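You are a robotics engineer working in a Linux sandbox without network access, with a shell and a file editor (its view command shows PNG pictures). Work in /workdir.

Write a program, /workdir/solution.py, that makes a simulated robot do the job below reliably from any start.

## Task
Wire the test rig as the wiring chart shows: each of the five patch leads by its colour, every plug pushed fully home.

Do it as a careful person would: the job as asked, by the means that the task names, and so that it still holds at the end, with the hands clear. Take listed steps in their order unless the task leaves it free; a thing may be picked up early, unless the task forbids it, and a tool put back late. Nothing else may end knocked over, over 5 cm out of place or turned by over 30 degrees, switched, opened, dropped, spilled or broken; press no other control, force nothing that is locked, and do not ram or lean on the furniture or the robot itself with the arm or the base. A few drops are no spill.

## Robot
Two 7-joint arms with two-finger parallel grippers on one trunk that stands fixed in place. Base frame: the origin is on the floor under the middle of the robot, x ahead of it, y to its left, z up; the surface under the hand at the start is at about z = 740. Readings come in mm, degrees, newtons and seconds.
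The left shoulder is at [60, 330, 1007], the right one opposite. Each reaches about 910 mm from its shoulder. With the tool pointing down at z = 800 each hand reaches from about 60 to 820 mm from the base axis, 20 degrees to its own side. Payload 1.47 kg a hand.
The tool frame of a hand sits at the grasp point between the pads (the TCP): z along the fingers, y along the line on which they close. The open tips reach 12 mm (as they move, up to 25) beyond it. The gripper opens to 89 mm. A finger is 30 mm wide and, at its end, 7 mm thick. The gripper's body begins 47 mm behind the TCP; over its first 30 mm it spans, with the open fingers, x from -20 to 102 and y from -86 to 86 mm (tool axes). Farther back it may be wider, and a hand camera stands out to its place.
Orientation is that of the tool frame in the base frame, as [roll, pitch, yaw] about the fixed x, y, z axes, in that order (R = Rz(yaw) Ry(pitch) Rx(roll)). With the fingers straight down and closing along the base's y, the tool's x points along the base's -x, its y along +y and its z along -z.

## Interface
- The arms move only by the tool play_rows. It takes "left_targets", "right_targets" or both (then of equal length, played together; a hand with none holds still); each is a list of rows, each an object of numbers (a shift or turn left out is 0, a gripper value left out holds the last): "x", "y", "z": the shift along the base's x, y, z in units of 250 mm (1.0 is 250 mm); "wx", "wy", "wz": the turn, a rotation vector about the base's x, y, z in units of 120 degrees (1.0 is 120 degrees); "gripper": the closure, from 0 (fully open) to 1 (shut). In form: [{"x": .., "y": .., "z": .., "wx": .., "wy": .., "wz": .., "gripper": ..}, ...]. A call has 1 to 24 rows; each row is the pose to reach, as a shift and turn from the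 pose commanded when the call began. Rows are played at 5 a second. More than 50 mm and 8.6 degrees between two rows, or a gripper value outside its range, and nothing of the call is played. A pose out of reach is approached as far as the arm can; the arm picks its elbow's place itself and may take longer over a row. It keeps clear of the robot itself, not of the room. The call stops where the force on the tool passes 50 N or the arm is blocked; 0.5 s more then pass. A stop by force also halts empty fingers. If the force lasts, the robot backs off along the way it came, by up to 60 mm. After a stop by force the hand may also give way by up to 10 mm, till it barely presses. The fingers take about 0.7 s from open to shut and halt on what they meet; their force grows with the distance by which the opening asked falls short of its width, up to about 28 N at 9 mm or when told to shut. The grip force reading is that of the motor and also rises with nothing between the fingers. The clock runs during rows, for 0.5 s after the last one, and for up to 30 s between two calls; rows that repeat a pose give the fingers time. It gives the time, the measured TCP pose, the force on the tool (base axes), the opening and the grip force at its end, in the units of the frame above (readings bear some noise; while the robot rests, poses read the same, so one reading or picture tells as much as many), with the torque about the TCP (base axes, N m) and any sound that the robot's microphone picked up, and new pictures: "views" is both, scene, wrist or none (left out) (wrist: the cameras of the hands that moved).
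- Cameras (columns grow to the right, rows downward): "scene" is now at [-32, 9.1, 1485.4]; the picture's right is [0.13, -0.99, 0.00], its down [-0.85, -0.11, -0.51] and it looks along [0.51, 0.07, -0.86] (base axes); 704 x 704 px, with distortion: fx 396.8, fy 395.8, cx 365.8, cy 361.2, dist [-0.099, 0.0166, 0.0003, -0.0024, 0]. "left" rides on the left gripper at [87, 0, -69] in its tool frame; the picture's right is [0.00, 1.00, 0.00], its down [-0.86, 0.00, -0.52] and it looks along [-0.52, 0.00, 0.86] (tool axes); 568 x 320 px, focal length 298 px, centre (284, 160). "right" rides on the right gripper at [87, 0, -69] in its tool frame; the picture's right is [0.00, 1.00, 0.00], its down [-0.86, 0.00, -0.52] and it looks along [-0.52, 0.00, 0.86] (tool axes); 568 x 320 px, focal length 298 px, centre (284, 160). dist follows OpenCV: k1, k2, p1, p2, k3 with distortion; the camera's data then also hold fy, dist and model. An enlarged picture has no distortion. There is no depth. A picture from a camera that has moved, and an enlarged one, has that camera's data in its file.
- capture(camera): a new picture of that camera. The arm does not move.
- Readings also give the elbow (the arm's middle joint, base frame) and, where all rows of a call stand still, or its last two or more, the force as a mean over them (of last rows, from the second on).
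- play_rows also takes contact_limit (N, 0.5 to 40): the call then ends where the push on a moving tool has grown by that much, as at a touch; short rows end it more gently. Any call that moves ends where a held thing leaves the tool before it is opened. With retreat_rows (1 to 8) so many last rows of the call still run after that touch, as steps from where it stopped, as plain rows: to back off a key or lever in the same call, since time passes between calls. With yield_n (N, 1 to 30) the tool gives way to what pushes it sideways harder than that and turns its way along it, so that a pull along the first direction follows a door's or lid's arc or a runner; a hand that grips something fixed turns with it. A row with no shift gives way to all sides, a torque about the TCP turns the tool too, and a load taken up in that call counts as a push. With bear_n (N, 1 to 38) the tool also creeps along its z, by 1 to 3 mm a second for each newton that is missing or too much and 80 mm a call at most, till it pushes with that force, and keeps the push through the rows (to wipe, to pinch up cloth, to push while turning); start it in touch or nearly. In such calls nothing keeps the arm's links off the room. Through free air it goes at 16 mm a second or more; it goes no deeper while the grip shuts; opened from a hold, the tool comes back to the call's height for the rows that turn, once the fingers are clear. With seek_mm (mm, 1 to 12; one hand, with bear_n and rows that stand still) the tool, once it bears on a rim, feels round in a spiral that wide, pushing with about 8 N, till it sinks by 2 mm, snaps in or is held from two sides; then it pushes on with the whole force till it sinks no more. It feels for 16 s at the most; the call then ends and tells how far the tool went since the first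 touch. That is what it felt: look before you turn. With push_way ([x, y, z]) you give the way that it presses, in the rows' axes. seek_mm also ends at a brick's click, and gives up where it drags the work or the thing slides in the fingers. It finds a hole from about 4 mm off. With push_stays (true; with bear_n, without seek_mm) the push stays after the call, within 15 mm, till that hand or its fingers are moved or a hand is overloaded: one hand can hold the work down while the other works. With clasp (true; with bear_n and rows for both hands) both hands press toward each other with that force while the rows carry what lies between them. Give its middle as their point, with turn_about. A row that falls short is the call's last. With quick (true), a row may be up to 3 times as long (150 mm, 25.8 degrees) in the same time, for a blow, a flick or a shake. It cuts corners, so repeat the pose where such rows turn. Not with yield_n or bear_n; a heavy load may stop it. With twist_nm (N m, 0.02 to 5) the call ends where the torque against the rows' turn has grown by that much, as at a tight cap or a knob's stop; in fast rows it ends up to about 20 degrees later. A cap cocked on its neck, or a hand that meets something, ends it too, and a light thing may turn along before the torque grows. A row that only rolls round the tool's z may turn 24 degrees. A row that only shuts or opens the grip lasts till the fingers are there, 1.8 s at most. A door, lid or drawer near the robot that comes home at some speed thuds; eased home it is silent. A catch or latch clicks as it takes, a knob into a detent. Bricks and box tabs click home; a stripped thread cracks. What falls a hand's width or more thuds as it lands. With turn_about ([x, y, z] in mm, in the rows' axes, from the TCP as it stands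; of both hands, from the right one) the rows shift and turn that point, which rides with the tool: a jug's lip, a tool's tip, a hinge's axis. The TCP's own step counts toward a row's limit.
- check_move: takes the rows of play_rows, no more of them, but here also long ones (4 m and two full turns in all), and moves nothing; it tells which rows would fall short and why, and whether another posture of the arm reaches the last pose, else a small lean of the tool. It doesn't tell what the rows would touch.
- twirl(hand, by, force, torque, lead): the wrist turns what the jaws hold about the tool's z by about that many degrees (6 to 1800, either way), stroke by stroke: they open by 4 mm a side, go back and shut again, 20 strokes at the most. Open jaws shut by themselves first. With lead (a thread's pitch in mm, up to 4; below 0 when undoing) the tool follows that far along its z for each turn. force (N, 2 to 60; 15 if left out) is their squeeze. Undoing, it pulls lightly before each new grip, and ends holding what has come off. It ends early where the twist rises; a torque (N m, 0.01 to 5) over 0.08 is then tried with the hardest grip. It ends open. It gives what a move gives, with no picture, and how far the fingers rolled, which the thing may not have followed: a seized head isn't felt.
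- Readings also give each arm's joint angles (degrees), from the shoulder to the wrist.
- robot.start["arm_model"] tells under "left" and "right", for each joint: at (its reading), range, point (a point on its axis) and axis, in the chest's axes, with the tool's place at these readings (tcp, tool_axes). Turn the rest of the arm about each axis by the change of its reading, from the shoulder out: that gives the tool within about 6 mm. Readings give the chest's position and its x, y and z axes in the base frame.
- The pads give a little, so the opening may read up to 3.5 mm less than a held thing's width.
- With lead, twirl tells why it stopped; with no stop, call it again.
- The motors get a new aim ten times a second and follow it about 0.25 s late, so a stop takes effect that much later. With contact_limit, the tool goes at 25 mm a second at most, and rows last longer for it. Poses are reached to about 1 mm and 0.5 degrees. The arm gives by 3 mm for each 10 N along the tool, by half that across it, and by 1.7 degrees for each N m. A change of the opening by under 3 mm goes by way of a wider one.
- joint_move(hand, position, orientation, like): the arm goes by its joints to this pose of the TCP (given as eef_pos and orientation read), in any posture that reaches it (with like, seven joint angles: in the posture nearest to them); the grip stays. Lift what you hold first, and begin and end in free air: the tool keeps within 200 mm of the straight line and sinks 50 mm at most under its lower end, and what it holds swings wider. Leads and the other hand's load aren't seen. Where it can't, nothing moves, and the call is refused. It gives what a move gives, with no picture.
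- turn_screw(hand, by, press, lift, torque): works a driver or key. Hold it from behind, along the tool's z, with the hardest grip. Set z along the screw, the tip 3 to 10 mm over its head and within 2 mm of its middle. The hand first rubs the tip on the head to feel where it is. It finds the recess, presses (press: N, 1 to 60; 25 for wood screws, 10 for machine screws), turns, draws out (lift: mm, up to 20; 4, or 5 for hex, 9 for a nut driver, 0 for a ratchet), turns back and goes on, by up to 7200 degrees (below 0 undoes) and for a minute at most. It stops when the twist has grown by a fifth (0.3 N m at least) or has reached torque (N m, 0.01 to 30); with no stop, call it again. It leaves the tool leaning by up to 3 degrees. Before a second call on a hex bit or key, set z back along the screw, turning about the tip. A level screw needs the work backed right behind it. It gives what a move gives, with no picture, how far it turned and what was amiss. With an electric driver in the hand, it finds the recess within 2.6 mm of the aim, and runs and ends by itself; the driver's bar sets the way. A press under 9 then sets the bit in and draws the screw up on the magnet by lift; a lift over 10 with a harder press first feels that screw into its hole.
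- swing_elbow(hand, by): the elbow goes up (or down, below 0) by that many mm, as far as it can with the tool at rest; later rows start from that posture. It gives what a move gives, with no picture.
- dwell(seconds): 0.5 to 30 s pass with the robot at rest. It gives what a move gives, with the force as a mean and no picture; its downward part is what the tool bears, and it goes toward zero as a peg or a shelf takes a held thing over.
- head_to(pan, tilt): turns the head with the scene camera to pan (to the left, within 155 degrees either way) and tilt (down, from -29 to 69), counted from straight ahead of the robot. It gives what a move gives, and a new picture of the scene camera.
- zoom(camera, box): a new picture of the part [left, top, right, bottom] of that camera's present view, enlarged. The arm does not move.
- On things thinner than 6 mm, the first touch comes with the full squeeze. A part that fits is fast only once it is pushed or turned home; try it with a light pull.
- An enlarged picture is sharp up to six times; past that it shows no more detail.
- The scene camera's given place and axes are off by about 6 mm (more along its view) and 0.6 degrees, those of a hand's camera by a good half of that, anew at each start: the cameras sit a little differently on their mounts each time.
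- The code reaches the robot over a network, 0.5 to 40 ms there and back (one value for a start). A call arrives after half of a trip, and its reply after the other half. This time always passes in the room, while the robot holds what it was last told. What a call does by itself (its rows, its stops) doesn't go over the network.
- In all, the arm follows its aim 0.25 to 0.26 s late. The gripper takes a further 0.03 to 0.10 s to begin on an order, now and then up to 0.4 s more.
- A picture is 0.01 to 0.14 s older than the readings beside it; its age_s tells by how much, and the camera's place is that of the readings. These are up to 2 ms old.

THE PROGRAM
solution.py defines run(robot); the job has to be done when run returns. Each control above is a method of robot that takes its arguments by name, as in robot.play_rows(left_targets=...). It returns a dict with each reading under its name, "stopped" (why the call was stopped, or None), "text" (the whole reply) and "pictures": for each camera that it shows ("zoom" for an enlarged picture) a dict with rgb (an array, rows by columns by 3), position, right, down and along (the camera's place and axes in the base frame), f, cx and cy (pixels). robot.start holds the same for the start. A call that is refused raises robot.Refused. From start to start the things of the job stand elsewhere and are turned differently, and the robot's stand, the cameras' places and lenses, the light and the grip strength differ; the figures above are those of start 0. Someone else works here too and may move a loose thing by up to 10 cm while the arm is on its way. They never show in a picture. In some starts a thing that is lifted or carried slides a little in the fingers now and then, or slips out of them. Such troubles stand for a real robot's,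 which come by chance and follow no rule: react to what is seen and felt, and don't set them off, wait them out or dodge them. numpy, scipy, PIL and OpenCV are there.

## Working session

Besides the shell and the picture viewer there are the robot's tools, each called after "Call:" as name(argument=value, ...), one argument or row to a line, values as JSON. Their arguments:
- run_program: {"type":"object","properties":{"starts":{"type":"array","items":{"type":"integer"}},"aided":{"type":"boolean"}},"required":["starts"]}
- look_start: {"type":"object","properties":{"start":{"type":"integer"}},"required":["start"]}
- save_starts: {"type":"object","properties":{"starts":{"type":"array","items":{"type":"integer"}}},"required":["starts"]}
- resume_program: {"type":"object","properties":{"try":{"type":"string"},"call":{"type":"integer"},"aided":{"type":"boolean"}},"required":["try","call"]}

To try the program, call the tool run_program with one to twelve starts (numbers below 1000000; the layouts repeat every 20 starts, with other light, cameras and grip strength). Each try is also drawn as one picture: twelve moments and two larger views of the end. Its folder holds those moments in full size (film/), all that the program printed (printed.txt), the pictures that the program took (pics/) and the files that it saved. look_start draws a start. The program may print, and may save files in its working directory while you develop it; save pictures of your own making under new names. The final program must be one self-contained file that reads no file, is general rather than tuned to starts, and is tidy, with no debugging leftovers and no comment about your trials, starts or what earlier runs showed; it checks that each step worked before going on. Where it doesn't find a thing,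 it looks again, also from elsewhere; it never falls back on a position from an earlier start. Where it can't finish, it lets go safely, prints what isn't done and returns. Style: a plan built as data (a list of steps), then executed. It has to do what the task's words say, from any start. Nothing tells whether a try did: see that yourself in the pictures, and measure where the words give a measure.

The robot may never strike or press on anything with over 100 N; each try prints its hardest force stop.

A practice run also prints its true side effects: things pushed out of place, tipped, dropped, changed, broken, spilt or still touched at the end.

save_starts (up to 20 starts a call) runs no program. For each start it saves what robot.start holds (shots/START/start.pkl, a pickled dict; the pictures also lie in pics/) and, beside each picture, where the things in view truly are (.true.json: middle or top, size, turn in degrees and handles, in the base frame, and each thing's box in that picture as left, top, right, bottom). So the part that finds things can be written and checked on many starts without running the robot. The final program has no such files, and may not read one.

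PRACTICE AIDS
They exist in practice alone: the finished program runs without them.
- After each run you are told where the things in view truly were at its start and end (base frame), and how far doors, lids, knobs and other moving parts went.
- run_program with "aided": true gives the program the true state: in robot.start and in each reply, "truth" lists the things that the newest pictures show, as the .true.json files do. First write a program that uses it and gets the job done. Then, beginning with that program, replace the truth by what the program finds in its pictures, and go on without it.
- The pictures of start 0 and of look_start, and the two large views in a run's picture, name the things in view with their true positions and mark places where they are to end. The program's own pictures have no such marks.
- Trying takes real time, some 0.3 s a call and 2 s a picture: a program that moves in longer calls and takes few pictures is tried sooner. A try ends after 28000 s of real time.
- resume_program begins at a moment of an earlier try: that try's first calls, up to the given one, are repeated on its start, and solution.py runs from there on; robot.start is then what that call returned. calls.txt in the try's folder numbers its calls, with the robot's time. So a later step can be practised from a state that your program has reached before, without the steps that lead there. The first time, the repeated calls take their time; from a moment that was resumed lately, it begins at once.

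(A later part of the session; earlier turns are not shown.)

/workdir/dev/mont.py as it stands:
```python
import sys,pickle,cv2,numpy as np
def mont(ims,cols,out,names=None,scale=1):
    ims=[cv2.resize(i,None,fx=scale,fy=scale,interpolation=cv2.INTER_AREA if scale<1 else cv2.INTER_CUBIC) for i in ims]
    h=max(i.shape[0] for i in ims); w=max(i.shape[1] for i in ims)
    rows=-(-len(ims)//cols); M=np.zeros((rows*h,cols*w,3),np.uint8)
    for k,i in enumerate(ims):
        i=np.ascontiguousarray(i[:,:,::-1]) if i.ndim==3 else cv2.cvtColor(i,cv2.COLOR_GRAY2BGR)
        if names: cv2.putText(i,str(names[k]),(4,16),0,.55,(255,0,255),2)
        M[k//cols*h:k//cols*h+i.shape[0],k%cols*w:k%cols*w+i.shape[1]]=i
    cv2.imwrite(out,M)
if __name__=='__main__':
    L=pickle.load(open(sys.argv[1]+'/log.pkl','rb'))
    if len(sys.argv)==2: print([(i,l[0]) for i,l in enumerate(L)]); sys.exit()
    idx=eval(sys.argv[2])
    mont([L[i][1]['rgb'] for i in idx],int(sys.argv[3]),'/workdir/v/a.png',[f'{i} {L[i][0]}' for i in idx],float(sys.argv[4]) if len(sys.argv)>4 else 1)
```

```bash
cd /workdir; cut -c1-250 runs/009_start0/printed.txt | sed -n 1,175p
```

```text
0.0 call 0 == park ('left',) cpu 1
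2.1 call 2 == park ('right',) cpu 1
6.2 call 4 == find_rig () cpu 1
  rig [465.3  44.3 740.6] 0.29 {'scene': [-0.0, 3.6, 6.84, -0.46, 0.3, -0.19], 'right': [0.0, 0.0, 0.0, 0.0, 0.0, 0.0], 'left': [0.0, 0.0, 0.0, 0.0, 0.0, 0.0]} [('scene', 12)] {'scene': [174.0, 165.0, 146.0], 'right': [150.0, 150.0, 150.0], 'left': [
9.1 call 8 == read_chart () cpu 2
  chart [594. 144. 741.] -0.7 {'SUPPLY +': 'red', 'BRIDGE DC +': 'red', 'SUPPLY EARTH': 'green', 'BRIDGE EARTH': 'green', 'BRIDGE OUT A': 'yellow', 'LOAD 10 OHM': 'yellow', 'BRIDGE OUT B': 'blue', 'LOAD COM': 'blue', 'SUPPLY -': 'black', 'BRIDGE DC -
9.1 call 10 == calibrate ('left',) cpu 3
  rig [470.   40.5 739.8] -0.03 {'scene': [1.18, 1.64, 10.08, -0.38, 0.5, 0.06], 'right': [0.0, 0.0, 0.0, 0.0, 0.0, 0.0], 'left': [-1.35, 2.89, -4.29, 0.08, 0.07, 0.17]} [('scene', 12), ('left', 5), ('left', 8), ('left', 7), ('left', 10)] {'scene': [
21.2 call 18 == calibrate ('right',) cpu 4
  rig [470.3  40.3 740.2] 0.01 {'scene': [1.48, 1.33, 9.89, -0.37, 0.5, 0.03], 'right': [-1.17, -0.98, -0.89, 0.25, 0.2, -0.1], 'left': [-1.73, 3.35, -4.51, 0.1, 0.09, 0.1]} [('scene', 12), ('left', 5), ('left', 8), ('left', 7), ('left', 10), ('right
33.5 call 26 == look_round () cpu 5
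  rig now [470.3  40.3 740.2] 0.01
33.5 call 29 == connect ('yellow', 'LOAD 10 OHM') cpu 5
  stereo #15 yellow [324.0, -213.0, 752.0] true [([321.0, -213.0, 751.0], -94.0, 90), ([319.0, -253.0, 751.0], -94.0, 90)]
     found c[319.4, -253.1, 754.1] psi -4 tilt 96.6 roll -3 [0.73, 0.78] clutter 0.011
     found c[321.7, -213.1, 755.2] psi -4 tilt 99.4 roll -13 [0.72, 0.76] clutter 0.093
  refit #17 c[319.9, -252.4, 753.8] psi -5 tilt 96.3 roll -5 [0.77] true [([319.0, -253.0, 751.0], -94.0, 90)]
  closed right pose [343.0, -254.0, 771.0, -5.0, 0.0, 66.0] nominal [-8.2  0.  25.3] held [-8.8 -0.  25.6] w 13.1 true [([319.0, -251.0, 752.0], -93.0, 90)]
  grip #18 c[461.8, -123.9, 838.6] psi 6 tilt 3.0 roll 6 [0.85 0.84] true [([461.0, -124.0, 839.0], -90.0, 3)] held [-9.9  0.2 27.9] slant 57.3 anchors [[-0.9, -0.1, 0.0], [0.1, -0.1, -0.0]]
   settled 0 [ 0.3 -0.3  1.4]
   probe False [ 0.1 -0.5 -6.9]
    71.2 r n8 [436.7, -123.9, 826.0, -0.2, 0.1, -33.5] F [-4.32, -3.22, 14.22] w 12.9 27.5 q [47, 0, -20, 149, -88, 15, -69] el 1300 heard: snap
  after LOAD 10 OHM [ 460.4 -123.8  795.2] [([367.0, -32.0, 753.0], -116.0, 69), ([460.0, -124.0, 807.0], -90.0, 0)]
74.6 call 50 == connect ('yellow', 'BRIDGE OUT A') cpu 11
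  stereo #20 yellow [330.0, -34.0, 760.0] true [([367.0, -32.0, 753.0], -116.0, 69), ([460.0, -124.0, 807.0], -90.0, 0)]
     found c[367.4, -31.8, 752.6] psi -3 tilt 66.7 roll 42 [0.8, 0.47] clutter 0.018
  refit #22 c[367.1, -31.4, 753.4] psi -3 tilt 67.4 roll 41 [0.89] true [([367.0, -32.0, 753.0], -116.0, 69)]
  closed right pose [377.0, -32.0, 782.0, -3.0, 0.0, 22.0] nominal [-3.9  0.  27.9] held [-3.6  0.  27.9] w 18.5 true [([367.0, -32.0, 753.0], -116.0, 69)]
  grip #23 c[490.9, -3.4, 842.0] psi -6 tilt 5.7 roll -6 [0.48 0.6 ] true [([492.0, -4.0, 842.0], -139.0, 2)] held [-3.7  0.3 27.2] slant 39.7 anchors [[-1.1, -0.1, -0.0], [0.2, -0.5, -0.0]]
   settled 1 [ 0.  -0.6  0.1]
    96.0 r n9 [468.2, -4.1, 840.4, 0.2, -0.7, -50.5] F [0.0, 0.3, 1.3] w 18.5 27.8 q [88, 17, -42, 133, -94, 25, -45] el 1277 stopped in row 6 (right hand): touch
   probe True [-0.7 -0.2 -0.3]
  grip #25 c[492.5, -4.0, 841.1] psi -4 tilt 2.0 roll -4 [0.43 0.62] true [([494.0, -4.0, 841.0], -139.0, 3)] held [-3.6  0.4 26.8] slant 37.6 anchors [[-1.6, -0.4, 0.0], [0.3, -0.1, 0.0]]
   settled 3 [-0.2  0.4  0.6]
    102.7 r n9 [468.3, -5.0, 839.9, 0.3, -0.6, -52.2] F [0.7, -0.1, 0.8] w 18.5 27.5 q [88, 17, -42, 133, -97, 27, -41] el 1274 stopped in row 6 (right hand): touch
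   probe True [-0.8 -0.9  0.1]
  grip #27 c[492.5, -3.5, 841.1] psi 4 tilt 1.2 roll 4 [0.45 0.63] true [([494.0, -4.0, 841.0], -140.0, 4)] held [-3.5  0.6 26.7] slant 36.6 anchors [[-1.9, -0.2, 0.0], [0.3, -0.3, 0.0]]
   settled 0 [ 0.2  0.  -0.4]
    107.5 r n9 [470.4, -4.2, 839.2, 0.1, -0.4, -53.6] F [-0.5, 0.2, 0.5] w 18.5 28.2 q [87, 18, -41, 133, -98, 28, -39] el 1273 stopped in row 6 (right hand): touch
   probe True [ 0.3  0.1 -0. ]
  grip #29 c[491.1, -3.5, 841.0] psi 4 tilt 0.7 roll 4 [0.42 0.69] true [([493.0, -4.0, 840.0], -139.0, 4)] held [-3.4  0.5 26.1] slant 35.8 anchors [[-2.8, -0.2, 0.0], [0.3, -0.3, 0.0]]
   settled 0 [ 0.5 -0.2  0. ]
    112.4 r n9 [467.9, -4.3, 838.9, 0.1, -0.3, -54.0] F [0.1, 0.0, 0.6] w 18.5 27.8 q [87, 18, -40, 134, -99, 29, -38] el 1273 stopped in row 6 (right hand): touch
   probe True [ 0.1 -0.1  0.1]
  grip #31 c[492.6, -4.4, 841.7] psi -8 tilt 0.7 roll -7 [0.44 0.66] true [([494.0, -5.0, 841.0], -140.0, 4)] held [-3.3  0.3 26.4] slant 35.4 anchors [[-1.6, -0.1, 0.0], [0.3, -0.2, 0.0]]
   settled 1 [0.6 0.1 0.1]
    117.6 r n9 [468.4, -2.8, 838.8, 0.1, -0.2, -55.0] F [0.1, 0.1, 0.9] w 18.5 28.2 q [87, 18, -39, 133, -100, 30, -36] el 1273 stopped in row 5 (right hand): touch
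   probe True [-0.2 -0.1  0.2]
  grip #33 c[491.9, -3.8, 841.1] psi 36 tilt 0.6 roll 34 [0.39 0.69] true [([494.0, -4.0, 840.0], -140.0, 5)] held [-3.5  0.3 26. ] slant 35.0 anchors [[-3.0, -0.1, 0.0], [0.3, -0.4, 0.0]]
   settled 2 [-0.4  0.4  0.1]
    123.7 r n9 [469.9, -5.4, 838.5, -0.1, 0.0, -55.4] F [-0.3, -0.7, 0.0] w 18.5 28.2 q [86, 18, -39, 134, -101, 30, -35] el 1275 stopped in row 6 (right hand): touch
   probe True [1.1 0.3 0.4]
  after BRIDGE OUT A [492.3  -3.7 795.2] [([492.0, -5.0, 840.0], -149.0, 4), ([460.0, -124.0, 807.0], -90.0, 0)]
connect yellow BRIDGE OUT A: the yellow plug does not enter BRIDGE OUT A
124.6 call 99 == recover () cpu 19
124.6 call 99 == put_down ('right',) cpu 19
    131.8 r n14 [319.5, -5.2, 784.8, 0.0, -0.1, 9.7] F [0.2, 1.3, -1.0] w 13.1 27.9 q [90, 17, -41, 133, 27, 44, -152] el 1275 stopped in row 11 (right hand): touch
137.0 call 105 == park ('right',) cpu 20
142.4 call 107 == connect ('yellow', 'BRIDGE OUT A') cpu 20
142.4 call 107 == look_round () cpu 20
  rig now [470.3  40.3 740.2] 0.01
  stereo #38 yellow [324.0, -8.0, 752.0] true [([322.0, -8.0, 756.0], -114.0, 58), ([460.0, -124.0, 807.0], -90.0, 0)]
     found c[321.6, -7.0, 756.6] psi -8 tilt 53.8 roll 23 [0.8, 0.92] clutter 0.029
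  refit #40 c[321.5, -6.7, 756.5] psi -7 tilt 54.3 roll 21 [0.92] true [([322.0, -8.0, 756.0], -114.0, 58)]
  closed right pose [329.0, -1.0, 782.0, -19.0, -16.0, 23.0] nominal [-6.5  0.  24.3] held [-7.1 -0.  23.7] w 12.8 true [([322.0, -6.0, 755.0], -109.0, 59)]
  grip #41 c[494.4, -2.4, 840.2] psi 8 tilt 5.5 roll 8 [0.87 0.84] true [([494.0, -3.0, 840.0], -91.0, 6)] held [-7.8  0.6 24.5] slant 54.8 anchors [[-0.9, -0.0, 0.0], [0.1, -0.3, -0.0]]
   settled 1 [-0.6  0.1  0.7]
   probe False [-0.5  0.  -7.1]
    171.2 r n8 [471.1, -4.4, 825.2, -0.1, 0.7, -36.1] F [-3.22, -3.02, 14.87] w 13.0 28.0 q [106, 31, -63, 138, -12, 2, -115] el 1248 heard: snap
  after BRIDGE OUT A [492.3  -3.7 795.2] [([492.0, -4.0, 807.0], -90.0, 0), ([460.0, -124.0, 807.0], -90.0, 0)]
174.2 call 129 == connect ('red', 'SUPPLY +') cpu 25
174.2 call 129 == park ('right',) cpu 27
  stereo #43 red [354.0, 445.0, 752.0] true [([352.0, 485.0, 751.0], -87.0, 90), ([354.0, 445.0, 751.0], -87.0, 90)]
     found c[352.2, 485.5, 752.0] psi 4 tilt 92.5 roll -1 [0.85, 0.87] clutter 0.102
     found c[354.1, 445.7, 752.3] psi 3 tilt 93.0 roll -1 [0.87, 0.82] clutter 0.013
  refit #45 c[354.8, 445.7, 751.9] psi 3 tilt 92.7 roll -0 [0.96] true [([354.0, 445.0, 751.0], -87.0, 90)]
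  closed left pose [376.0, 447.0, 771.0, 3.0, -0.0, 63.0] nominal [-8.2  0.  25.3] held [-8.1 -0.  26.3] w 13.2 true [([354.0, 446.0, 751.0], -88.0, 90)]
  grip #46 c[456.7, 212.3, 859.5] psi -168 tilt 2.1 roll 13 [0.94 0.75] true [([456.0, 212.0, 859.0], -90.0, 2)] held [-8.2  0.3 26.8] slant 62.0 anchors [[0.2, 0.1, 0.0], [0.5, 1.1, 0.0]]
   settled 0 [0.3 0.1 0.6]
    217.9 l n9 [438.9, 211.8, 859.7, 0.1, -0.4, -27.6] F [-2.2, 0.2, -2.0] w 13.2 27.9 q [45, -15, -33, 158, -62, 14, -111] el 1302 stopped in row 9 (left hand): touch
   probe True [ 0.1 -0.3 -6.5]
    220.0 l n8 [440.5, 211.6, 849.7, 0.4, -0.4, -28.8] F [-7.4, 3.25, 13.51] w 13.2 27.9 q [42, -12, -32, 157, -70, 11, -103] el 1302 heard: snap
  after SUPPLY + [458.3 212.2 815.2] [([386.0, 254.0, 749.0], -179.0, 79), ([459.0, 212.0, 827.0], -90.0, 1)]
223.1 call 153 == connect ('red', 'BRIDGE DC +') cpu 30
  stereo #48 red [330.0, 122.0, 760.0] true [([386.0, 254.0, 749.0], -179.0, 79), ([459.0, 212.0, 827.0], -90.0, 1)]
227.9 call 157 == look_round () cpu 31
  rig now [470.3  40.3 740.2] 0.01
  stereo #53 red [389.0, 255.0, 752.0] true [([386.0, 254.0, 749.0], -179.0, 79), ([459.0, 212.0, 827.0], -90.0, 1)]
     found c[386.8, 254.7, 749.4] psi 1 tilt 83.2 roll 1 [0.89, 0.86] clutter 0.08
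     found c[459.3, 212.0, 822.9] psi -27 tilt 21.5 roll 39 [0.92, 0.58] clutter 0.025
  after BRIDGE DC + [492.3  88.3 795.2] [([386.0, 254.0, 749.0], -179.0, 79), ([459.0, 212.0, 827.0], -90.0, 1)]
connect red BRIDGE DC +: no hand can take the red plug
237.9 call 165 == recover () cpu 38
245.1 call 167 == park ('left',) cpu 38
249.5 call 169 == connect ('red', 'BRIDGE DC +') cpu 38
249.5 call 169 == look_round () cpu 38
  rig now [470.3  40.3 740.2] 0.01
  stereo #58 red [389.0, 255.0, 752.0] true [([386.0, 254.0, 749.0], -179.0, 79), ([459.0, 212.0, 827.0], -90.0, 1)]
     found c[386.9, 254.5, 748.7] psi 1 tilt 82.4 roll -0 [0.92, 0.91] clutter 0.073
     found c[493.1, 87.3, 803.3] psi -36 tilt 20.5 roll 17 [0.72, 0.85] clutter 0.039
     found c[459.3, 212.0, 821.0] psi 51 tilt 1.7 roll -42 [0.69, 0.77] clutter 0.045
  refit #60 c[492.4, 86.9, 803.3] psi -33 tilt 21.2 roll 23 [0.31] true [([459.0, 212.0, 827.0], -90.0, 1)]
  after BRIDGE DC + [492.3  88.3 795.2] [([386.0, 254.0, 749.0], -179.0, 79), ([459.0, 212.0, 827.0], -90.0, 1)]
connect red BRIDGE DC +: the red plug is no longer in its place
265.5 call 179 == recover () cpu 45
268.3 call 181 == park ('left',) cpu 45
271.9 call 183 == connect ('red', 'BRIDGE DC +') cpu 45
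271.9 call 183 == look_round () cpu 45
  rig now [470.3  40.3 740.2] 0.01
  stereo #64 red [389.0, 255.0, 752.0] true [([386.0, 254.0, 749.0], -179.0, 79), ([459.0, 212.0, 827.0], -90.0, 1)]
     found c[387.0, 254.5, 748.4] psi 1 tilt 82.8 roll 0 [0.91, 0.88] clutter 0.077
     found c[496.2, 86.2, 799.9] psi -25 tilt 29.5 roll 31 [0.84, 0.8] clutter 0.038
     found c[459.6, 211.8, 822.0] psi -26 tilt 17.0 roll 36 [0.89, 0.57] clutter 0.019
  refit #66 c[494.8, 86.1, 799.7] psi -23 tilt 30.7 roll 36 [0.3] true [([459.0, 212.0, 827.0], -90.0, 1)]
  after BRIDGE DC + [492.3  88.3 795.2] [([386.0, 254.0, 749.0], -179.0, 79), ([459.0, 212.0, 827.0], -90.0, 1)]
connect red BRIDGE DC +: the red plug is no longer in its place
287.9 call 193 == recover () cpu 52
290.4 call 195 == park ('left',) cpu 52
295.7 call 197 == connect ('black', 'SUPPLY -') cpu 52
295.7 call 197 == look_round () cpu 52
  rig now [470.3  40.3 740.2] 0.01
    303.8 r n11 [583.1, -589.6, 989.3, -0.2, 9.4, 8.2] F [0.3, 0.5, -0.1] w 23.8 0.2 q [121, -82, -58, 58, -89, 129, -175] el 1074 right hand out of reach, approached as far as the arm can: row 10 (row 10: joint 7 at its end (1 is at the shoulder); s
  after SUPPLY - [458.3 164.2 815.2] [([361.0, 410.0, 751.0], -92.0, 90), ([358.0, 369.0, 751.0], -87.0, 90)]
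connect black SUPPLY -: the right hand did not arrive: None
303.8 call 202 == recover () cpu 55
    305.4 r n5 [582.3, -590.8, 991.7, -0.0, 9.2, 8.2] F [0.1, 0.2, 0.4] w 23.8 0.0 q [120, -81, -60, 58, -87, 128, -176] el 1078 right hand out of reach, approached as far as the arm can: row 1 (row 1: joint 7 at its end (1 is at the shoulder); short
305.4 call 204 == park ('right',) cpu 55
309.0 call 206 == connect ('black', 'SUPPLY -') cpu 55
309.0 call 206 == look_round () cpu 55
  rig now [470.3  40.3 740.2] 0.01
    317.4 r n11 [585.4, -587.4, 992.5, -0.1, 9.4, 7.9] F [-0.4, -0.6, -0.6] w 23.8 0.0 q [121, -82, -58, 58, -89, 129, -175] el 1076 right hand out of reach, approached as far as the arm can: row 10 (row 10: joint 7 at its end (1 is at the shoulder);
  after SUPPLY - [458.3 164.2 815.2] [([361.0, 410.0, 751.0], -92.0, 90), ([358.0, 369.0, 751.0], -87.0, 90)]
connect black SUPPLY -: the right hand did not arrive: None
317.4 call 211 == recover () cpu 58
    319.0 r n4 [585.0, -588.1, 994.1, -0.1, 9.4, 7.9] F [0.2, -0.1, -0.2] w 23.8 0.0 q [122, -82, -58, 57, -89, 129, -176] el 1079 right hand out of reach, approached as far as the arm can: row 1 (row 1: joint 7 at its end (1 is at the shoulder); sho
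319.0 call 213 == park ('right',) cpu 58
322.8 call 215 == connect ('black', 'SUPPLY -') cpu 58
322.8 call 215 == look_round () cpu 58
  rig now [470.3  40.3 740.2] 0.01
    331.3 r n11 [585.7, -587.6, 988.1, 0.0, 9.7, 8.0] F [0.0, 0.5, 0.2] w 23.8 0.0 q [122, -83, -57, 58, -90, 129, -175] el 1074 right hand out of reach, approached as far as the arm can: row 10 (row 10: joint 7 at its end (1 is at the shoulder); sho
  after SUPPLY - [458.3 164.2 815.2] [([361.0, 410.0, 751.0], -92.0, 90), ([358.0, 369.0, 751.0], -87.0, 90)]
connect black SUPPLY -: the right hand did not arrive: None
331.3 call 220 == recover () cpu 62
    333.0 r n4 [585.3, -588.0, 990.1, 0.1, 9.8, 7.9] F [-0.2, 0.0, 0.0] w 23.8 0.1 q [122, -84, -54, 58, -93, 131, -176] el 1068 right hand out of reach, approached as far as the arm can: row 1 (row 1: joint 7 at its end (1 is at the shoulder); short
333.0 call 222 == park ('right',) cpu 62
336.7 call 224 == connect ('black', 'BRIDGE DC -') cpu 62
336.7 call 224 == look_round () cpu 62
  rig now [470.3  40.3 740.2] 0.01
    344.5 r n11 [585.1, -590.3, 989.4, -0.3, 8.9, 8.1] F [-0.3, -0.2, -0.3] w 23.8 0.1 q [121, -81, -60, 58, -88, 128, -175] el 1078 right hand out of reach, approached as far as the arm can: row 10 (row 10: joint 7 at its end (1 is at the shoulder);
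  after BRIDGE DC - [457.3  88.2 795.2] [([361.0, 410.0, 751.0], -92.0, 90), ([358.0, 369.0, 751.0], -87.0, 90)]
connect black BRIDGE DC -: the right hand did not arrive: None
344.5 call 229 == recover () cpu 65
    346.1 r n4 [584.2, -590.7, 991.5, -0.6, 9.0, 8.1] F [-0.1, -0.2, -0.2] w 23.8 0.1 q [121, -81, -60, 58, -88, 128, -175] el 1077 right hand out of reach, approached as far as the arm can: row 1 (row 1: joint 7 at its end (1 is at the shoulder); sh
346.1 call 231 == park ('right',) cpu 65
349.7 call 233 == connect ('black', 'BRIDGE DC -') cpu 65
349.7 call 233 == look_round () cpu 65
  rig now [470.3  40.3 740.2] 0.01
    357.8 r n11 [584.6, -589.3, 989.6, -0.1, 9.6, 7.9] F [-0.2, 0.6, 0.8] w 23.8 0.1 q [121, -81, -59, 58, -88, 128, -175] el 1075 right hand out of reach, approached as far as the arm can: row 10 (row 10: joint 7 at its end (1 is at the shoulder); s
  after BRIDGE DC - [457.3  88.2 795.2] [([361.0, 410.0, 751.0], -92.0, 90), ([358.0, 369.0, 751.0], -87.0, 90)]
connect black BRIDGE DC -: the right hand did not arrive: None
357.8 call 238 == recover () cpu 67
    359.5 r n4 [584.9, -590.2, 991.4, -0.6, 9.5, 7.9] F [-0.4, -1.3, 0.7] w 23.8 0.1 q [121, -81, -59, 58, -88, 128, -175] el 1079 right hand out of reach, approached as far as the arm can: row 1 (row 1: joint 7 at its end (1 is at the shoulder); sho
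359.5 call 240 == park ('right',) cpu 67
363.1 call 242 == connect ('black', 'BRIDGE DC -') cpu 67
363.1 call 242 == look_round () cpu 67
  rig now [470.3  40.3 740.2] 0.01
    371.4 r n11 [584.4, -589.7, 990.5, -0.4, 9.7, 8.0] F [0.2, 0.4, 0.3] w 23.8 0.1 q [120, -81, -60, 58, -87, 128, -175] el 1080 right hand out of reach, approached as far as the arm can: row 10 (row 10: joint 7 at its end (1 is at the shoulder); sh
  after BRIDGE DC - [457.3  88.2 795.2] [([361.0, 410.0, 751.0], -92.0, 90), ([358.0, 369.0, 751.0], -87.0, 90)]
connect black BRIDGE DC -: the right hand did not arrive: None
371.4 call 247 == recover () cpu 71
    373.0 r n4 [584.2, -590.6, 993.0, -0.9, 9.7, 8.0] F [0.5, -0.5, 0.3] w 23.8 0.1 q [121, -81, -60, 57, -87, 128, -175] el 1080 right hand out of reach, approached as far as the arm can: row 1 (row 1: joint 7 at its end (1 is at the shoulder); shor
373.0 call 249 == park ('right',) cpu 71
376.8 call 251 == connect ('blue', 'LOAD COM') cpu 71
376.8 call 251 == look_round () cpu 71
  rig now [470.3  40.3 740.2] 0.01
```

View /workdir/runs/009_start0/film.png

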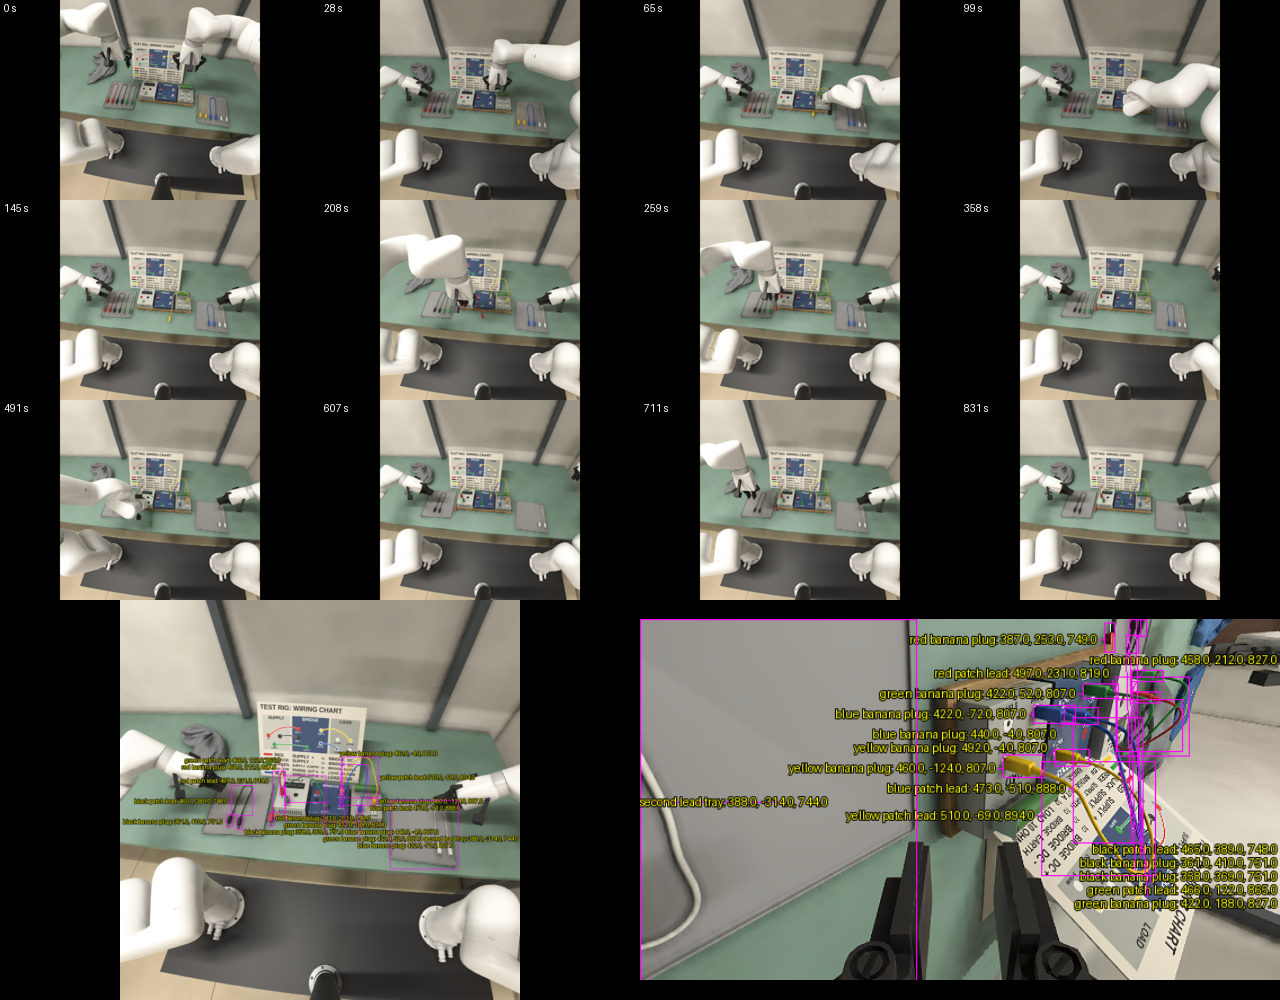

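```bash
cd /workdir; cut -c1-250 runs/009_start0/printed.txt | sed -n 176,275p
```

```text
  stereo #88 blue [318.0, -288.0, 752.0] true [([316.0, -289.0, 751.0], -94.0, 90), ([314.0, -329.0, 751.0], -94.0, 90)]
     found c[315.0, -328.6, 751.1] psi -4 tilt 92.5 roll -1 [0.82, 0.85] clutter 0.013
     found c[317.9, -288.6, 752.1] psi -3 tilt 94.7 roll -6 [0.71, 0.83] clutter 0.018
  refit #90 c[314.0, -328.6, 752.1] psi -5 tilt 93.2 roll -5 [0.9] true [([314.0, -329.0, 751.0], -94.0, 90)]
  closed right pose [336.0, -330.0, 771.0, -5.0, 0.0, 63.0] nominal [-8.2  0.  25.3] held [-7.2  0.  25.4] w 13.1 true [([314.0, -329.0, 752.0], -93.0, 90)]
  grip #91 c[423.5, -73.9, 841.1] psi 15 tilt 1.8 roll 14 [0.89 0.84] true [([423.0, -74.0, 841.0], -90.0, 2)] held [-7.7  0.2 25.8] slant 58.3 anchors [[-0.6, 0.0, -0.0], [0.4, 0.5, 0.0]]
   settled 1 [-0.2 -0.2  0.5]
   probe False [ 0.  -0.1 -7.5]
    418.5 r n8 [402.3, -71.7, 828.0, -0.5, 0.2, -32.4] F [-4.83, -6.33, 15.07] w 13.2 27.8 q [53, 0, -14, 149, -75, 21, -71] el 1300 heard: snap
  after LOAD COM [422.4 -71.8 795.2] [([344.0, 22.0, 758.0], -148.0, 53), ([422.0, -72.0, 807.0], -91.0, 1)]
421.5 call 277 == connect ('blue', 'BRIDGE OUT B') cpu 79
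  stereo #93 blue [330.0, 18.0, 760.0] true [([344.0, 22.0, 758.0], -148.0, 53), ([422.0, -72.0, 807.0], -91.0, 1)]
     found c[343.8, 21.5, 759.5] psi -20 tilt 53.9 roll -34 [0.93, 0.95] clutter 0.026
     found c[421.4, -71.3, 809.8] psi -2 tilt 6.1 roll 0 [0.84, 0.82] clutter 0.051
  refit #95 c[344.2, 21.5, 759.6] psi -21 tilt 53.7 roll -37 [0.93] true [([344.0, 22.0, 758.0], -148.0, 53)]
  closed right pose [347.0, 10.0, 785.0, -2.0, 24.0, 12.0] nominal [-4.5  0.  25.9] held [-3.2 -0.  26.8] w 13.1 true [([344.0, 23.0, 758.0], -158.0, 53)]
  grip #96 c[440.3, -2.0, 839.4] psi 179 tilt 1.3 roll -1 [0.9  0.78] true [([440.0, -2.0, 839.0], 180.0, 1)] held [-4.   0.5 28.2] slant 53.3 anchors [[-1.0, -0.2, 0.0], [0.3, 0.2, 0.0]]
   settled 0 [-0.1  0.2  0.2]
   probe False [ 0.  -0.3 -7.2]
    447.1 r n8 [420.5, -4.0, 830.2, -0.0, -0.2, -37.6] F [-4.01, -2.86, 14.96] w 13.0 28.7 q [16, 10, 32, 137, -81, 32, -62] el 1288 heard: snap
  after BRIDGE OUT B [440.3  -3.8 795.2] [([440.0, -4.0, 807.0], 180.0, 0), ([422.0, -72.0, 807.0], -91.0, 0)]
450.6 call 294 == connect ('green', 'SUPPLY EARTH') cpu 82
450.6 call 294 == park ('right',) cpu 84
  stereo #98 green [366.0, 294.0, 752.0] true [([360.0, 333.0, 751.0], -87.0, 90), ([362.0, 293.0, 751.0], -87.0, 90)]
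     found c[360.3, 333.5, 751.5] psi 3 tilt 91.1 roll -2 [0.89, 0.85] clutter 0.015
     found c[362.3, 293.7, 751.9] psi 3 tilt 91.4 roll -1 [0.87, 0.79] clutter 0.073
  refit #100 c[360.2, 334.1, 751.5] psi 3 tilt 91.1 roll -4 [0.98] true [([360.0, 333.0, 751.0], -87.0, 90)]
  closed left pose [381.0, 335.0, 774.0, 3.0, -0.0, 46.0] nominal [-3.9  0.  27.9] held [-4.5 -0.  27.4] w 12.8 true [([360.0, 335.0, 752.0], -87.0, 90)]
  grip #101 c[421.9, 187.5, 861.9] psi 120 tilt 0.2 roll 15 [0.94 0.82] true [([421.0, 187.0, 862.0], -90.0, 1)] held [-5.1  0.6 27.9] slant 45.0 anchors [[-0.1, 0.6, 0.0], [0.8, 1.2, 0.0]]
   settled 2 [ 0.  -0.1 -1.1]
   probe False [ 0.3  0.1 -8.4]
    493.3 l n8 [399.9, 187.3, 845.7, 0.5, 0.0, -45.6] F [-5.67, 4.15, 15.55] w 13.4 28.0 q [38, -16, -14, 163, -117, 23, -46] el 1304 heard: snap
  after SUPPLY EARTH [422.3 188.2 815.2] [([422.0, 188.0, 827.0], -90.0, 0), ([272.0, 122.0, 748.0], -3.0, 81)]
496.1 call 320 == connect ('green', 'BRIDGE EARTH') cpu 88
  stereo #103 green [330.0, 98.0, 760.0] true [([422.0, 188.0, 827.0], -90.0, 0), ([272.0, 122.0, 748.0], -3.0, 81)]
     found c[271.9, 122.6, 747.7] psi -3 tilt 80.2 roll -1 [0.93, 0.88] clutter 0.02
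     found c[423.3, 189.0, 822.5] psi 26 tilt 26.7 roll -44 [0.69, 0.92] clutter 0.065
  refit #105 c[271.9, 122.6, 747.8] psi -3 tilt 80.3 roll 0 [0.93] true [([272.0, 122.0, 748.0], -3.0, 81)]
    507.3 l n4 [288.2, 121.0, 774.2, -2.6, 0.0, 42.1] F [-1.6, -0.3, 0.6] w 30.0 0.1 q [63, 25, -34, 128, 30, 75, -176] el 1256 stopped in row 4 (left hand): touch
  closed left pose [289.0, 122.0, 770.0, -3.0, 0.0, 42.0] nominal [-4.5  0.  25.9] held [-7.4  0.  28.2] w 13.2 true [([272.0, 122.0, 748.0], -3.0, 81)]
  grip #106 c[423.4, 53.8, 841.0] psi 9 tilt 1.9 roll 9 [0.91 0.92] true [([423.0, 54.0, 841.0], 0.0, 2)] held [-7.3  0.4 27.6] slant 50.4 anchors [[0.1, 0.0, -0.0], [0.2, 0.6, 0.0]]
   settled 1 [-0.  -0.1  0.9]
   probe False [-0.1 -0.5 -7.4]
    520.1 l n8 [398.6, 51.0, 826.2, 0.6, 0.2, -40.7] F [-4.68, 4.75, 15.13] w 13.0 28.3 q [32, 2, 14, 147, -89, 29, -52] el 1296 heard: snap
  after BRIDGE EARTH [422.3  52.2 795.2] [([422.0, 188.0, 827.0], -90.0, 0), ([422.0, 52.0, 807.0], 1.0, 1)]
523.0 call 338 == inspect () cpu 91
  rig now [470.3  40.3 740.2] 0.01
  standing #109 red ([0.2, 0.0, 1.5], [0.55, 0.94])
  standing #109 green ([0.0, -0.2, 1.1], [0.45, 0.87])
  standing #109 green ([-0.2, -0.3, 0.1], [0.59, 0.9])
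  standing #111 yellow ([-0.1, -0.1, 0.1], [0.75, 0.92])
  standing #111 yellow ([-0.1, 0.0, 0.2], [0.59, 0.9])
  standing #111 blue ([-0.2, 0.0, 0.2], [0.82, 0.74])
  standing #111 blue ([0.0, 0.1, -0.4], [0.91, 0.58])
526.9 call 344 == connect ('red', 'SUPPLY +') cpu 93
526.9 call 344 == mend ('red', 'SUPPLY +') cpu 93
  standing #113 red ([0.5, -0.2, 0.2], [0.67, 0.4])
  after SUPPLY + [458.3 212.2 815.2] [([387.0, 253.0, 749.0], 179.0, 80), ([458.0, 212.0, 827.0], -90.0, 0)]
532.5 call 348 == connect ('red', 'BRIDGE DC +') cpu 93
  stereo #115 red [389.0, 255.0, 752.0] true [([387.0, 253.0, 749.0], 179.0, 80), ([458.0, 212.0, 827.0], -90.0, 0)]
     found c[387.7, 254.0, 747.7] psi -1 tilt 86.0 roll -2 [0.86, 0.89] clutter 0.072
     found c[497.0, 88.4, 794.3] psi 96 tilt 36.7 roll 13 [0.67, 0.92] clutter 0.115
     found c[458.3, 213.0, 823.7] psi -26 tilt 12.0 roll -24 [0.79, 0.76] clutter 0.02
  refit #117 c[493.6, 88.0, 794.4] psi 94 tilt 36.7 roll 12 [0.09] true [([458.0, 212.0, 827.0], -90.0, 0)]
  after BRIDGE DC + [492.3  88.3 795.2] [([387.0, 253.0, 749.0], 179.0, 80), ([458.0, 212.0, 827.0], -90.0, 0)]
connect red BRIDGE DC +: the red plug is no longer in its place
544.0 call 354 == recover () cpu 98
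546.7 call 356 == park ('left',) cpu 98
552.8 call 358 == connect ('red', 'BRIDGE DC +') cpu 98
552.8 call 358 == look_round () cpu 98
  rig now [470.3  40.3 740.2] 0.01
  stereo #121 red [389.0, 253.0, 752.0] true [([387.0, 253.0, 749.0], 179.0, 80), ([458.0, 212.0, 827.0], -90.0, 0)]
     found c[387.1, 253.8, 749.1] psi -2 tilt 84.0 roll -3 [0.83, 0.87] clutter 0.066
     found c[457.5, 213.0, 824.5] psi -24 tilt 9.8 roll -24 [0.78, 0.77] clutter 0.022
     found c[495.0, 89.4, 796.7] psi 101 tilt 36.5 roll 18 [0.69, 0.79] clutter 0.122
  refit #123 c[492.7, 92.7, 797.8] psi 99 tilt 34.8 roll 23 [0.32] true [([458.0, 212.0, 827.0], -90.0, 0)]
  after BRIDGE DC + [492.3  88.3 795.2] [([387.0, 253.0, 749.0], 179.0, 80), ([458.0, 212.0, 827.0], -90.0, 0)]
connect red BRIDGE DC +: the red plug is no longer in its place
568.3 call 368 == recover () cpu 104
570.8 call 370 == park ('left',) cpu 104
575.7 call 372 == connect ('red', 'BRIDGE DC +') cpu 104
575.7 call 372 == look_round () cpu 104
  rig now [470.3  40.3 740.2] 0.01
  stereo #127 red [389.0, 253.0, 752.0] true [([387.0, 253.0, 749.0], 179.0, 80), ([458.0, 212.0, 827.0], -90.0, 0)]
     found c[386.9, 253.6, 750.0] psi -2 tilt 83.8 roll -2 [0.88, 0.84] clutter 0.068
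     found c[490.5, 91.7, 803.3] psi 95 tilt 30.4 roll -38 [0.78, 0.86] clutter 0.12
     found c[456.8, 212.9, 825.4] psi -22 tilt 8.2 roll -23 [0.74, 0.83] clutter 0.021
  refit #129 c[490.9, 91.0, 803.4] psi 96 tilt 31.7 roll -34 [0.32] true [([458.0, 212.0, 827.0], -90.0, 0)]
  after BRIDGE DC + [492.3  88.3 795.2] [([387.0, 253.0, 749.0], 179.0, 80), ([458.0, 212.0, 827.0], -90.0, 0)]
connect red BRIDGE DC +: the red plug is no longer in its place
590.9 call 382 == recover () cpu 109
593.4 call 384 == park ('left',) cpu 109
597.7 call 386 == connect ('black', 'SUPPLY -') cpu 109
597.7 call 386 == look_round () cpu 109
  rig now [470.3  40.3 740.2] 0.01
    605.8 r n11 [585.5, -587.4, 990.4, -0.2, 9.3, 8.0] F [0.1, -0.2, -0.4] w 23.8 0.1 q [122, -83, -57, 58, -90, 130, -175] el 1074 right hand out of reach, approached as far as the arm can: row 10 (row 10: joint 7 at its end (1 is at the shoulder); 
  after SUPPLY - [458.3 164.2 815.2] [([361.0, 410.0, 751.0], -92.0, 90), ([358.0, 369.0, 751.0], -87.0, 90)]
connect black SUPPLY -: the right hand did not arrive: None
605.8 call 391 == recover () cpu 112
    607.5 r n4 [585.4, -588.8, 993.1, -0.2, 9.2, 8.0] F [-0.2, 0.8, 0.8] w 23.8 0.0 q [122, -83, -55, 58, -92, 131, -176] el 1075 right hand out of reach, approached as far as the arm can: row 1 (row 1: joint 7 at its end (1 is at the shoulder); shor
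```

View /workdir/runs/009_start0/fits0.png

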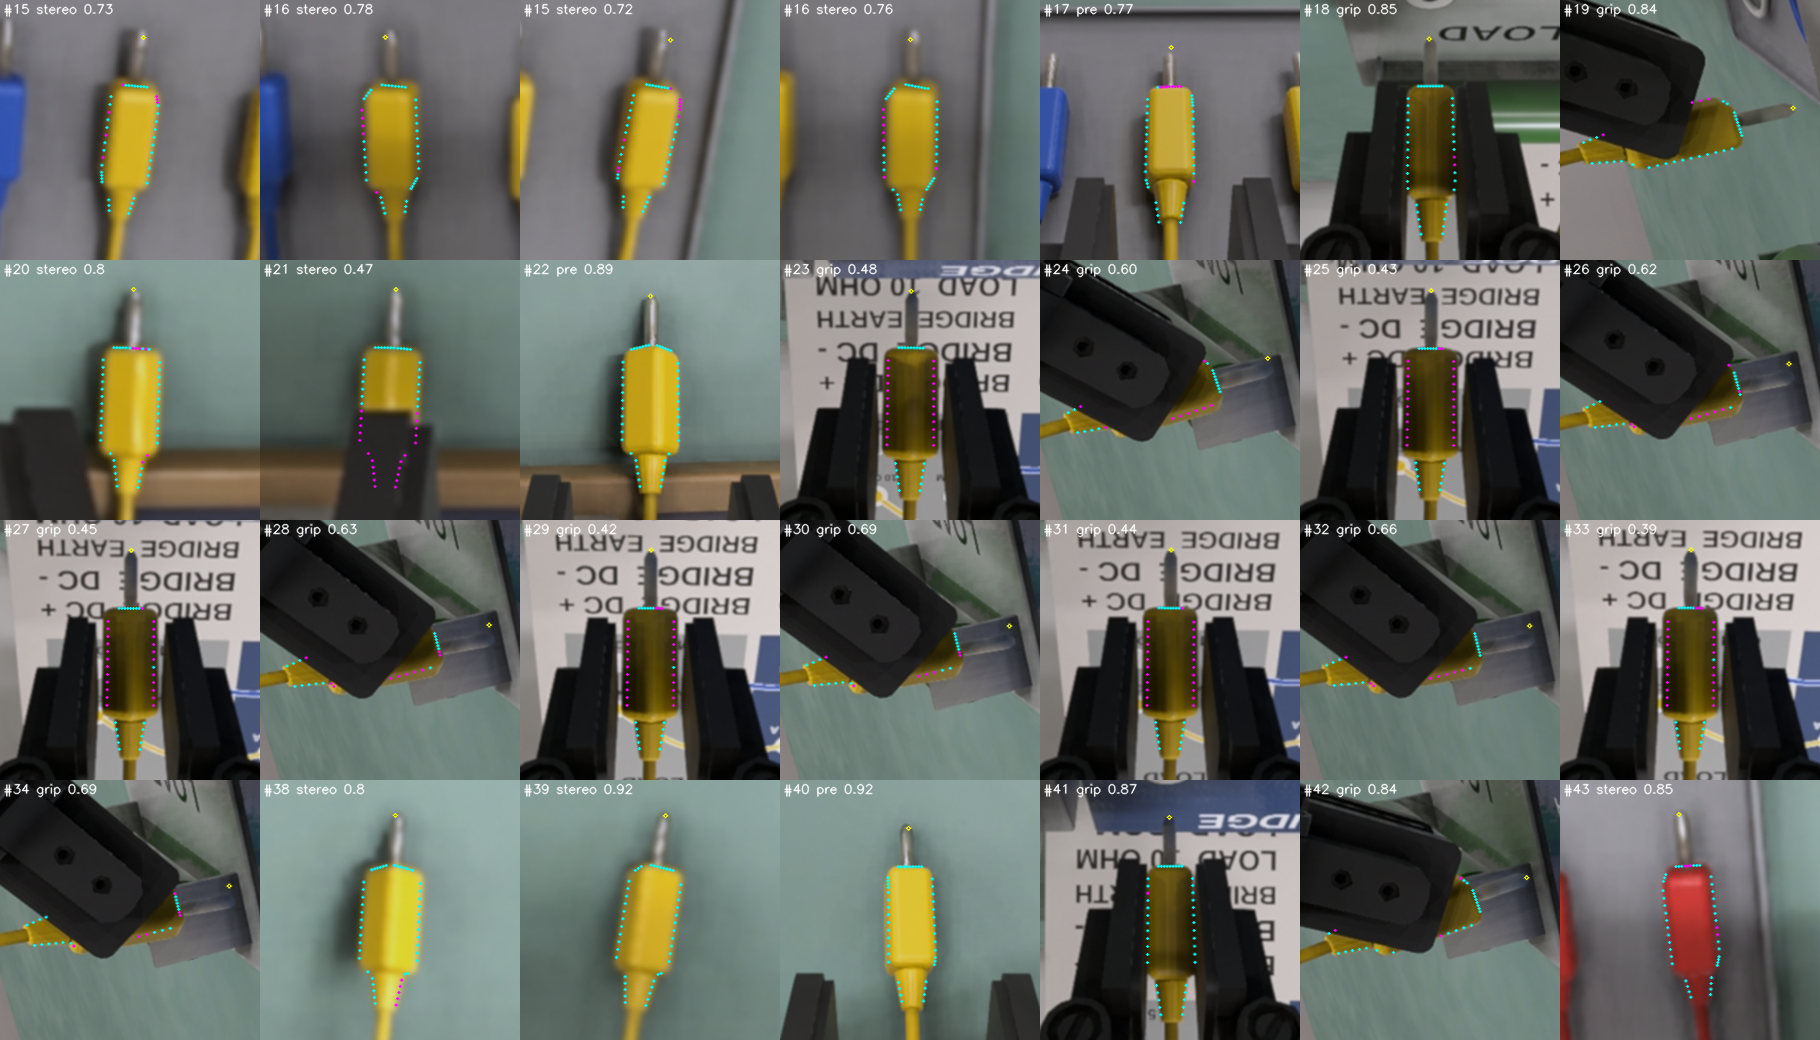

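```bash
cd /workdir; ls runs/009_start0/film runs/00[2-5]_start0/film; python3 - <<'E'
import cv2,glob,numpy as np
fs=[glob.glob('runs/009_start0/film/%02d_*'%k)[0] for k in (2,4,5,6,8,11)]
ims=[cv2.resize(cv2.imread(f)[200:480,130:610],None,fx=1.3,fy=1.3,interpolation=cv2.INTER_CUBIC) for f in fs]
print(cv2.imread(fs[0]).shape)
cv2.imwrite('v/a.png',np.vstack([np.hstack(ims[:3]),np.hstack(ims[3:])]))
E
python3 dev/mont.py runs/009_start0 "[20,21,48,49,53,54,93,94,103,104,110,112]" 3 1; mv v/a.png v/b.png; python3 - <<'E'
import cv2,glob,numpy as np
fs=[glob.glob('/workdir/runs/009_start0/film/%02d_*'%k)[0] for k in (2,4,5,6,8,11)]
ims=[cv2.resize(cv2.imread(f)[200:480,130:610],None,fx=1.3,fy=1.3,interpolation=cv2.INTER_CUBIC) for f in fs]
cv2.imwrite('/workdir/v/a.png',np.vstack([np.hstack(ims[:3]),np.hstack(ims[3:])]))
E
```

```text
runs/002_start0/film:
00_0s.png
01_4s.png
02_4s.png
03_10s.png
04_10s.png
05_16s.png
06_16s.png
07_23s.png
08_23s.png
09_23s.png
10_23s.png
11_23s.png

runs/003_start0/film:
00_0s.png
01_6s.png
02_11s.png
03_14s.png
04_16s.png
05_28s.png
06_33s.png
07_46s.png
08_52s.png
09_58s.png
10_69s.png
11_71s.png

runs/004_start0/film:
00_0s.png
01_8s.png
02_17s.png
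03_30s.png
04_30s.png
05_45s.png
06_60s.png
07_65s.png
08_71s.png
09_79s.png
10_93s.png
11_93s.png

runs/005_start0/film:
00_0s.png
01_11s.png
02_22s.png
03_27s.png
04_39s.png
05_46s.png
06_59s.png
07_67s.png
08_72s.png
09_85s.png
10_99s.png
11_101s.png

runs/009_start0/film:
00_0s.png
01_28s.png
02_65s.png
03_99s.png
04_145s.png
05_208s.png
06_259s.png
07_358s.png
08_491s.png
09_607s.png
10_711s.png
11_831s.png
(400, 640, 3)
```

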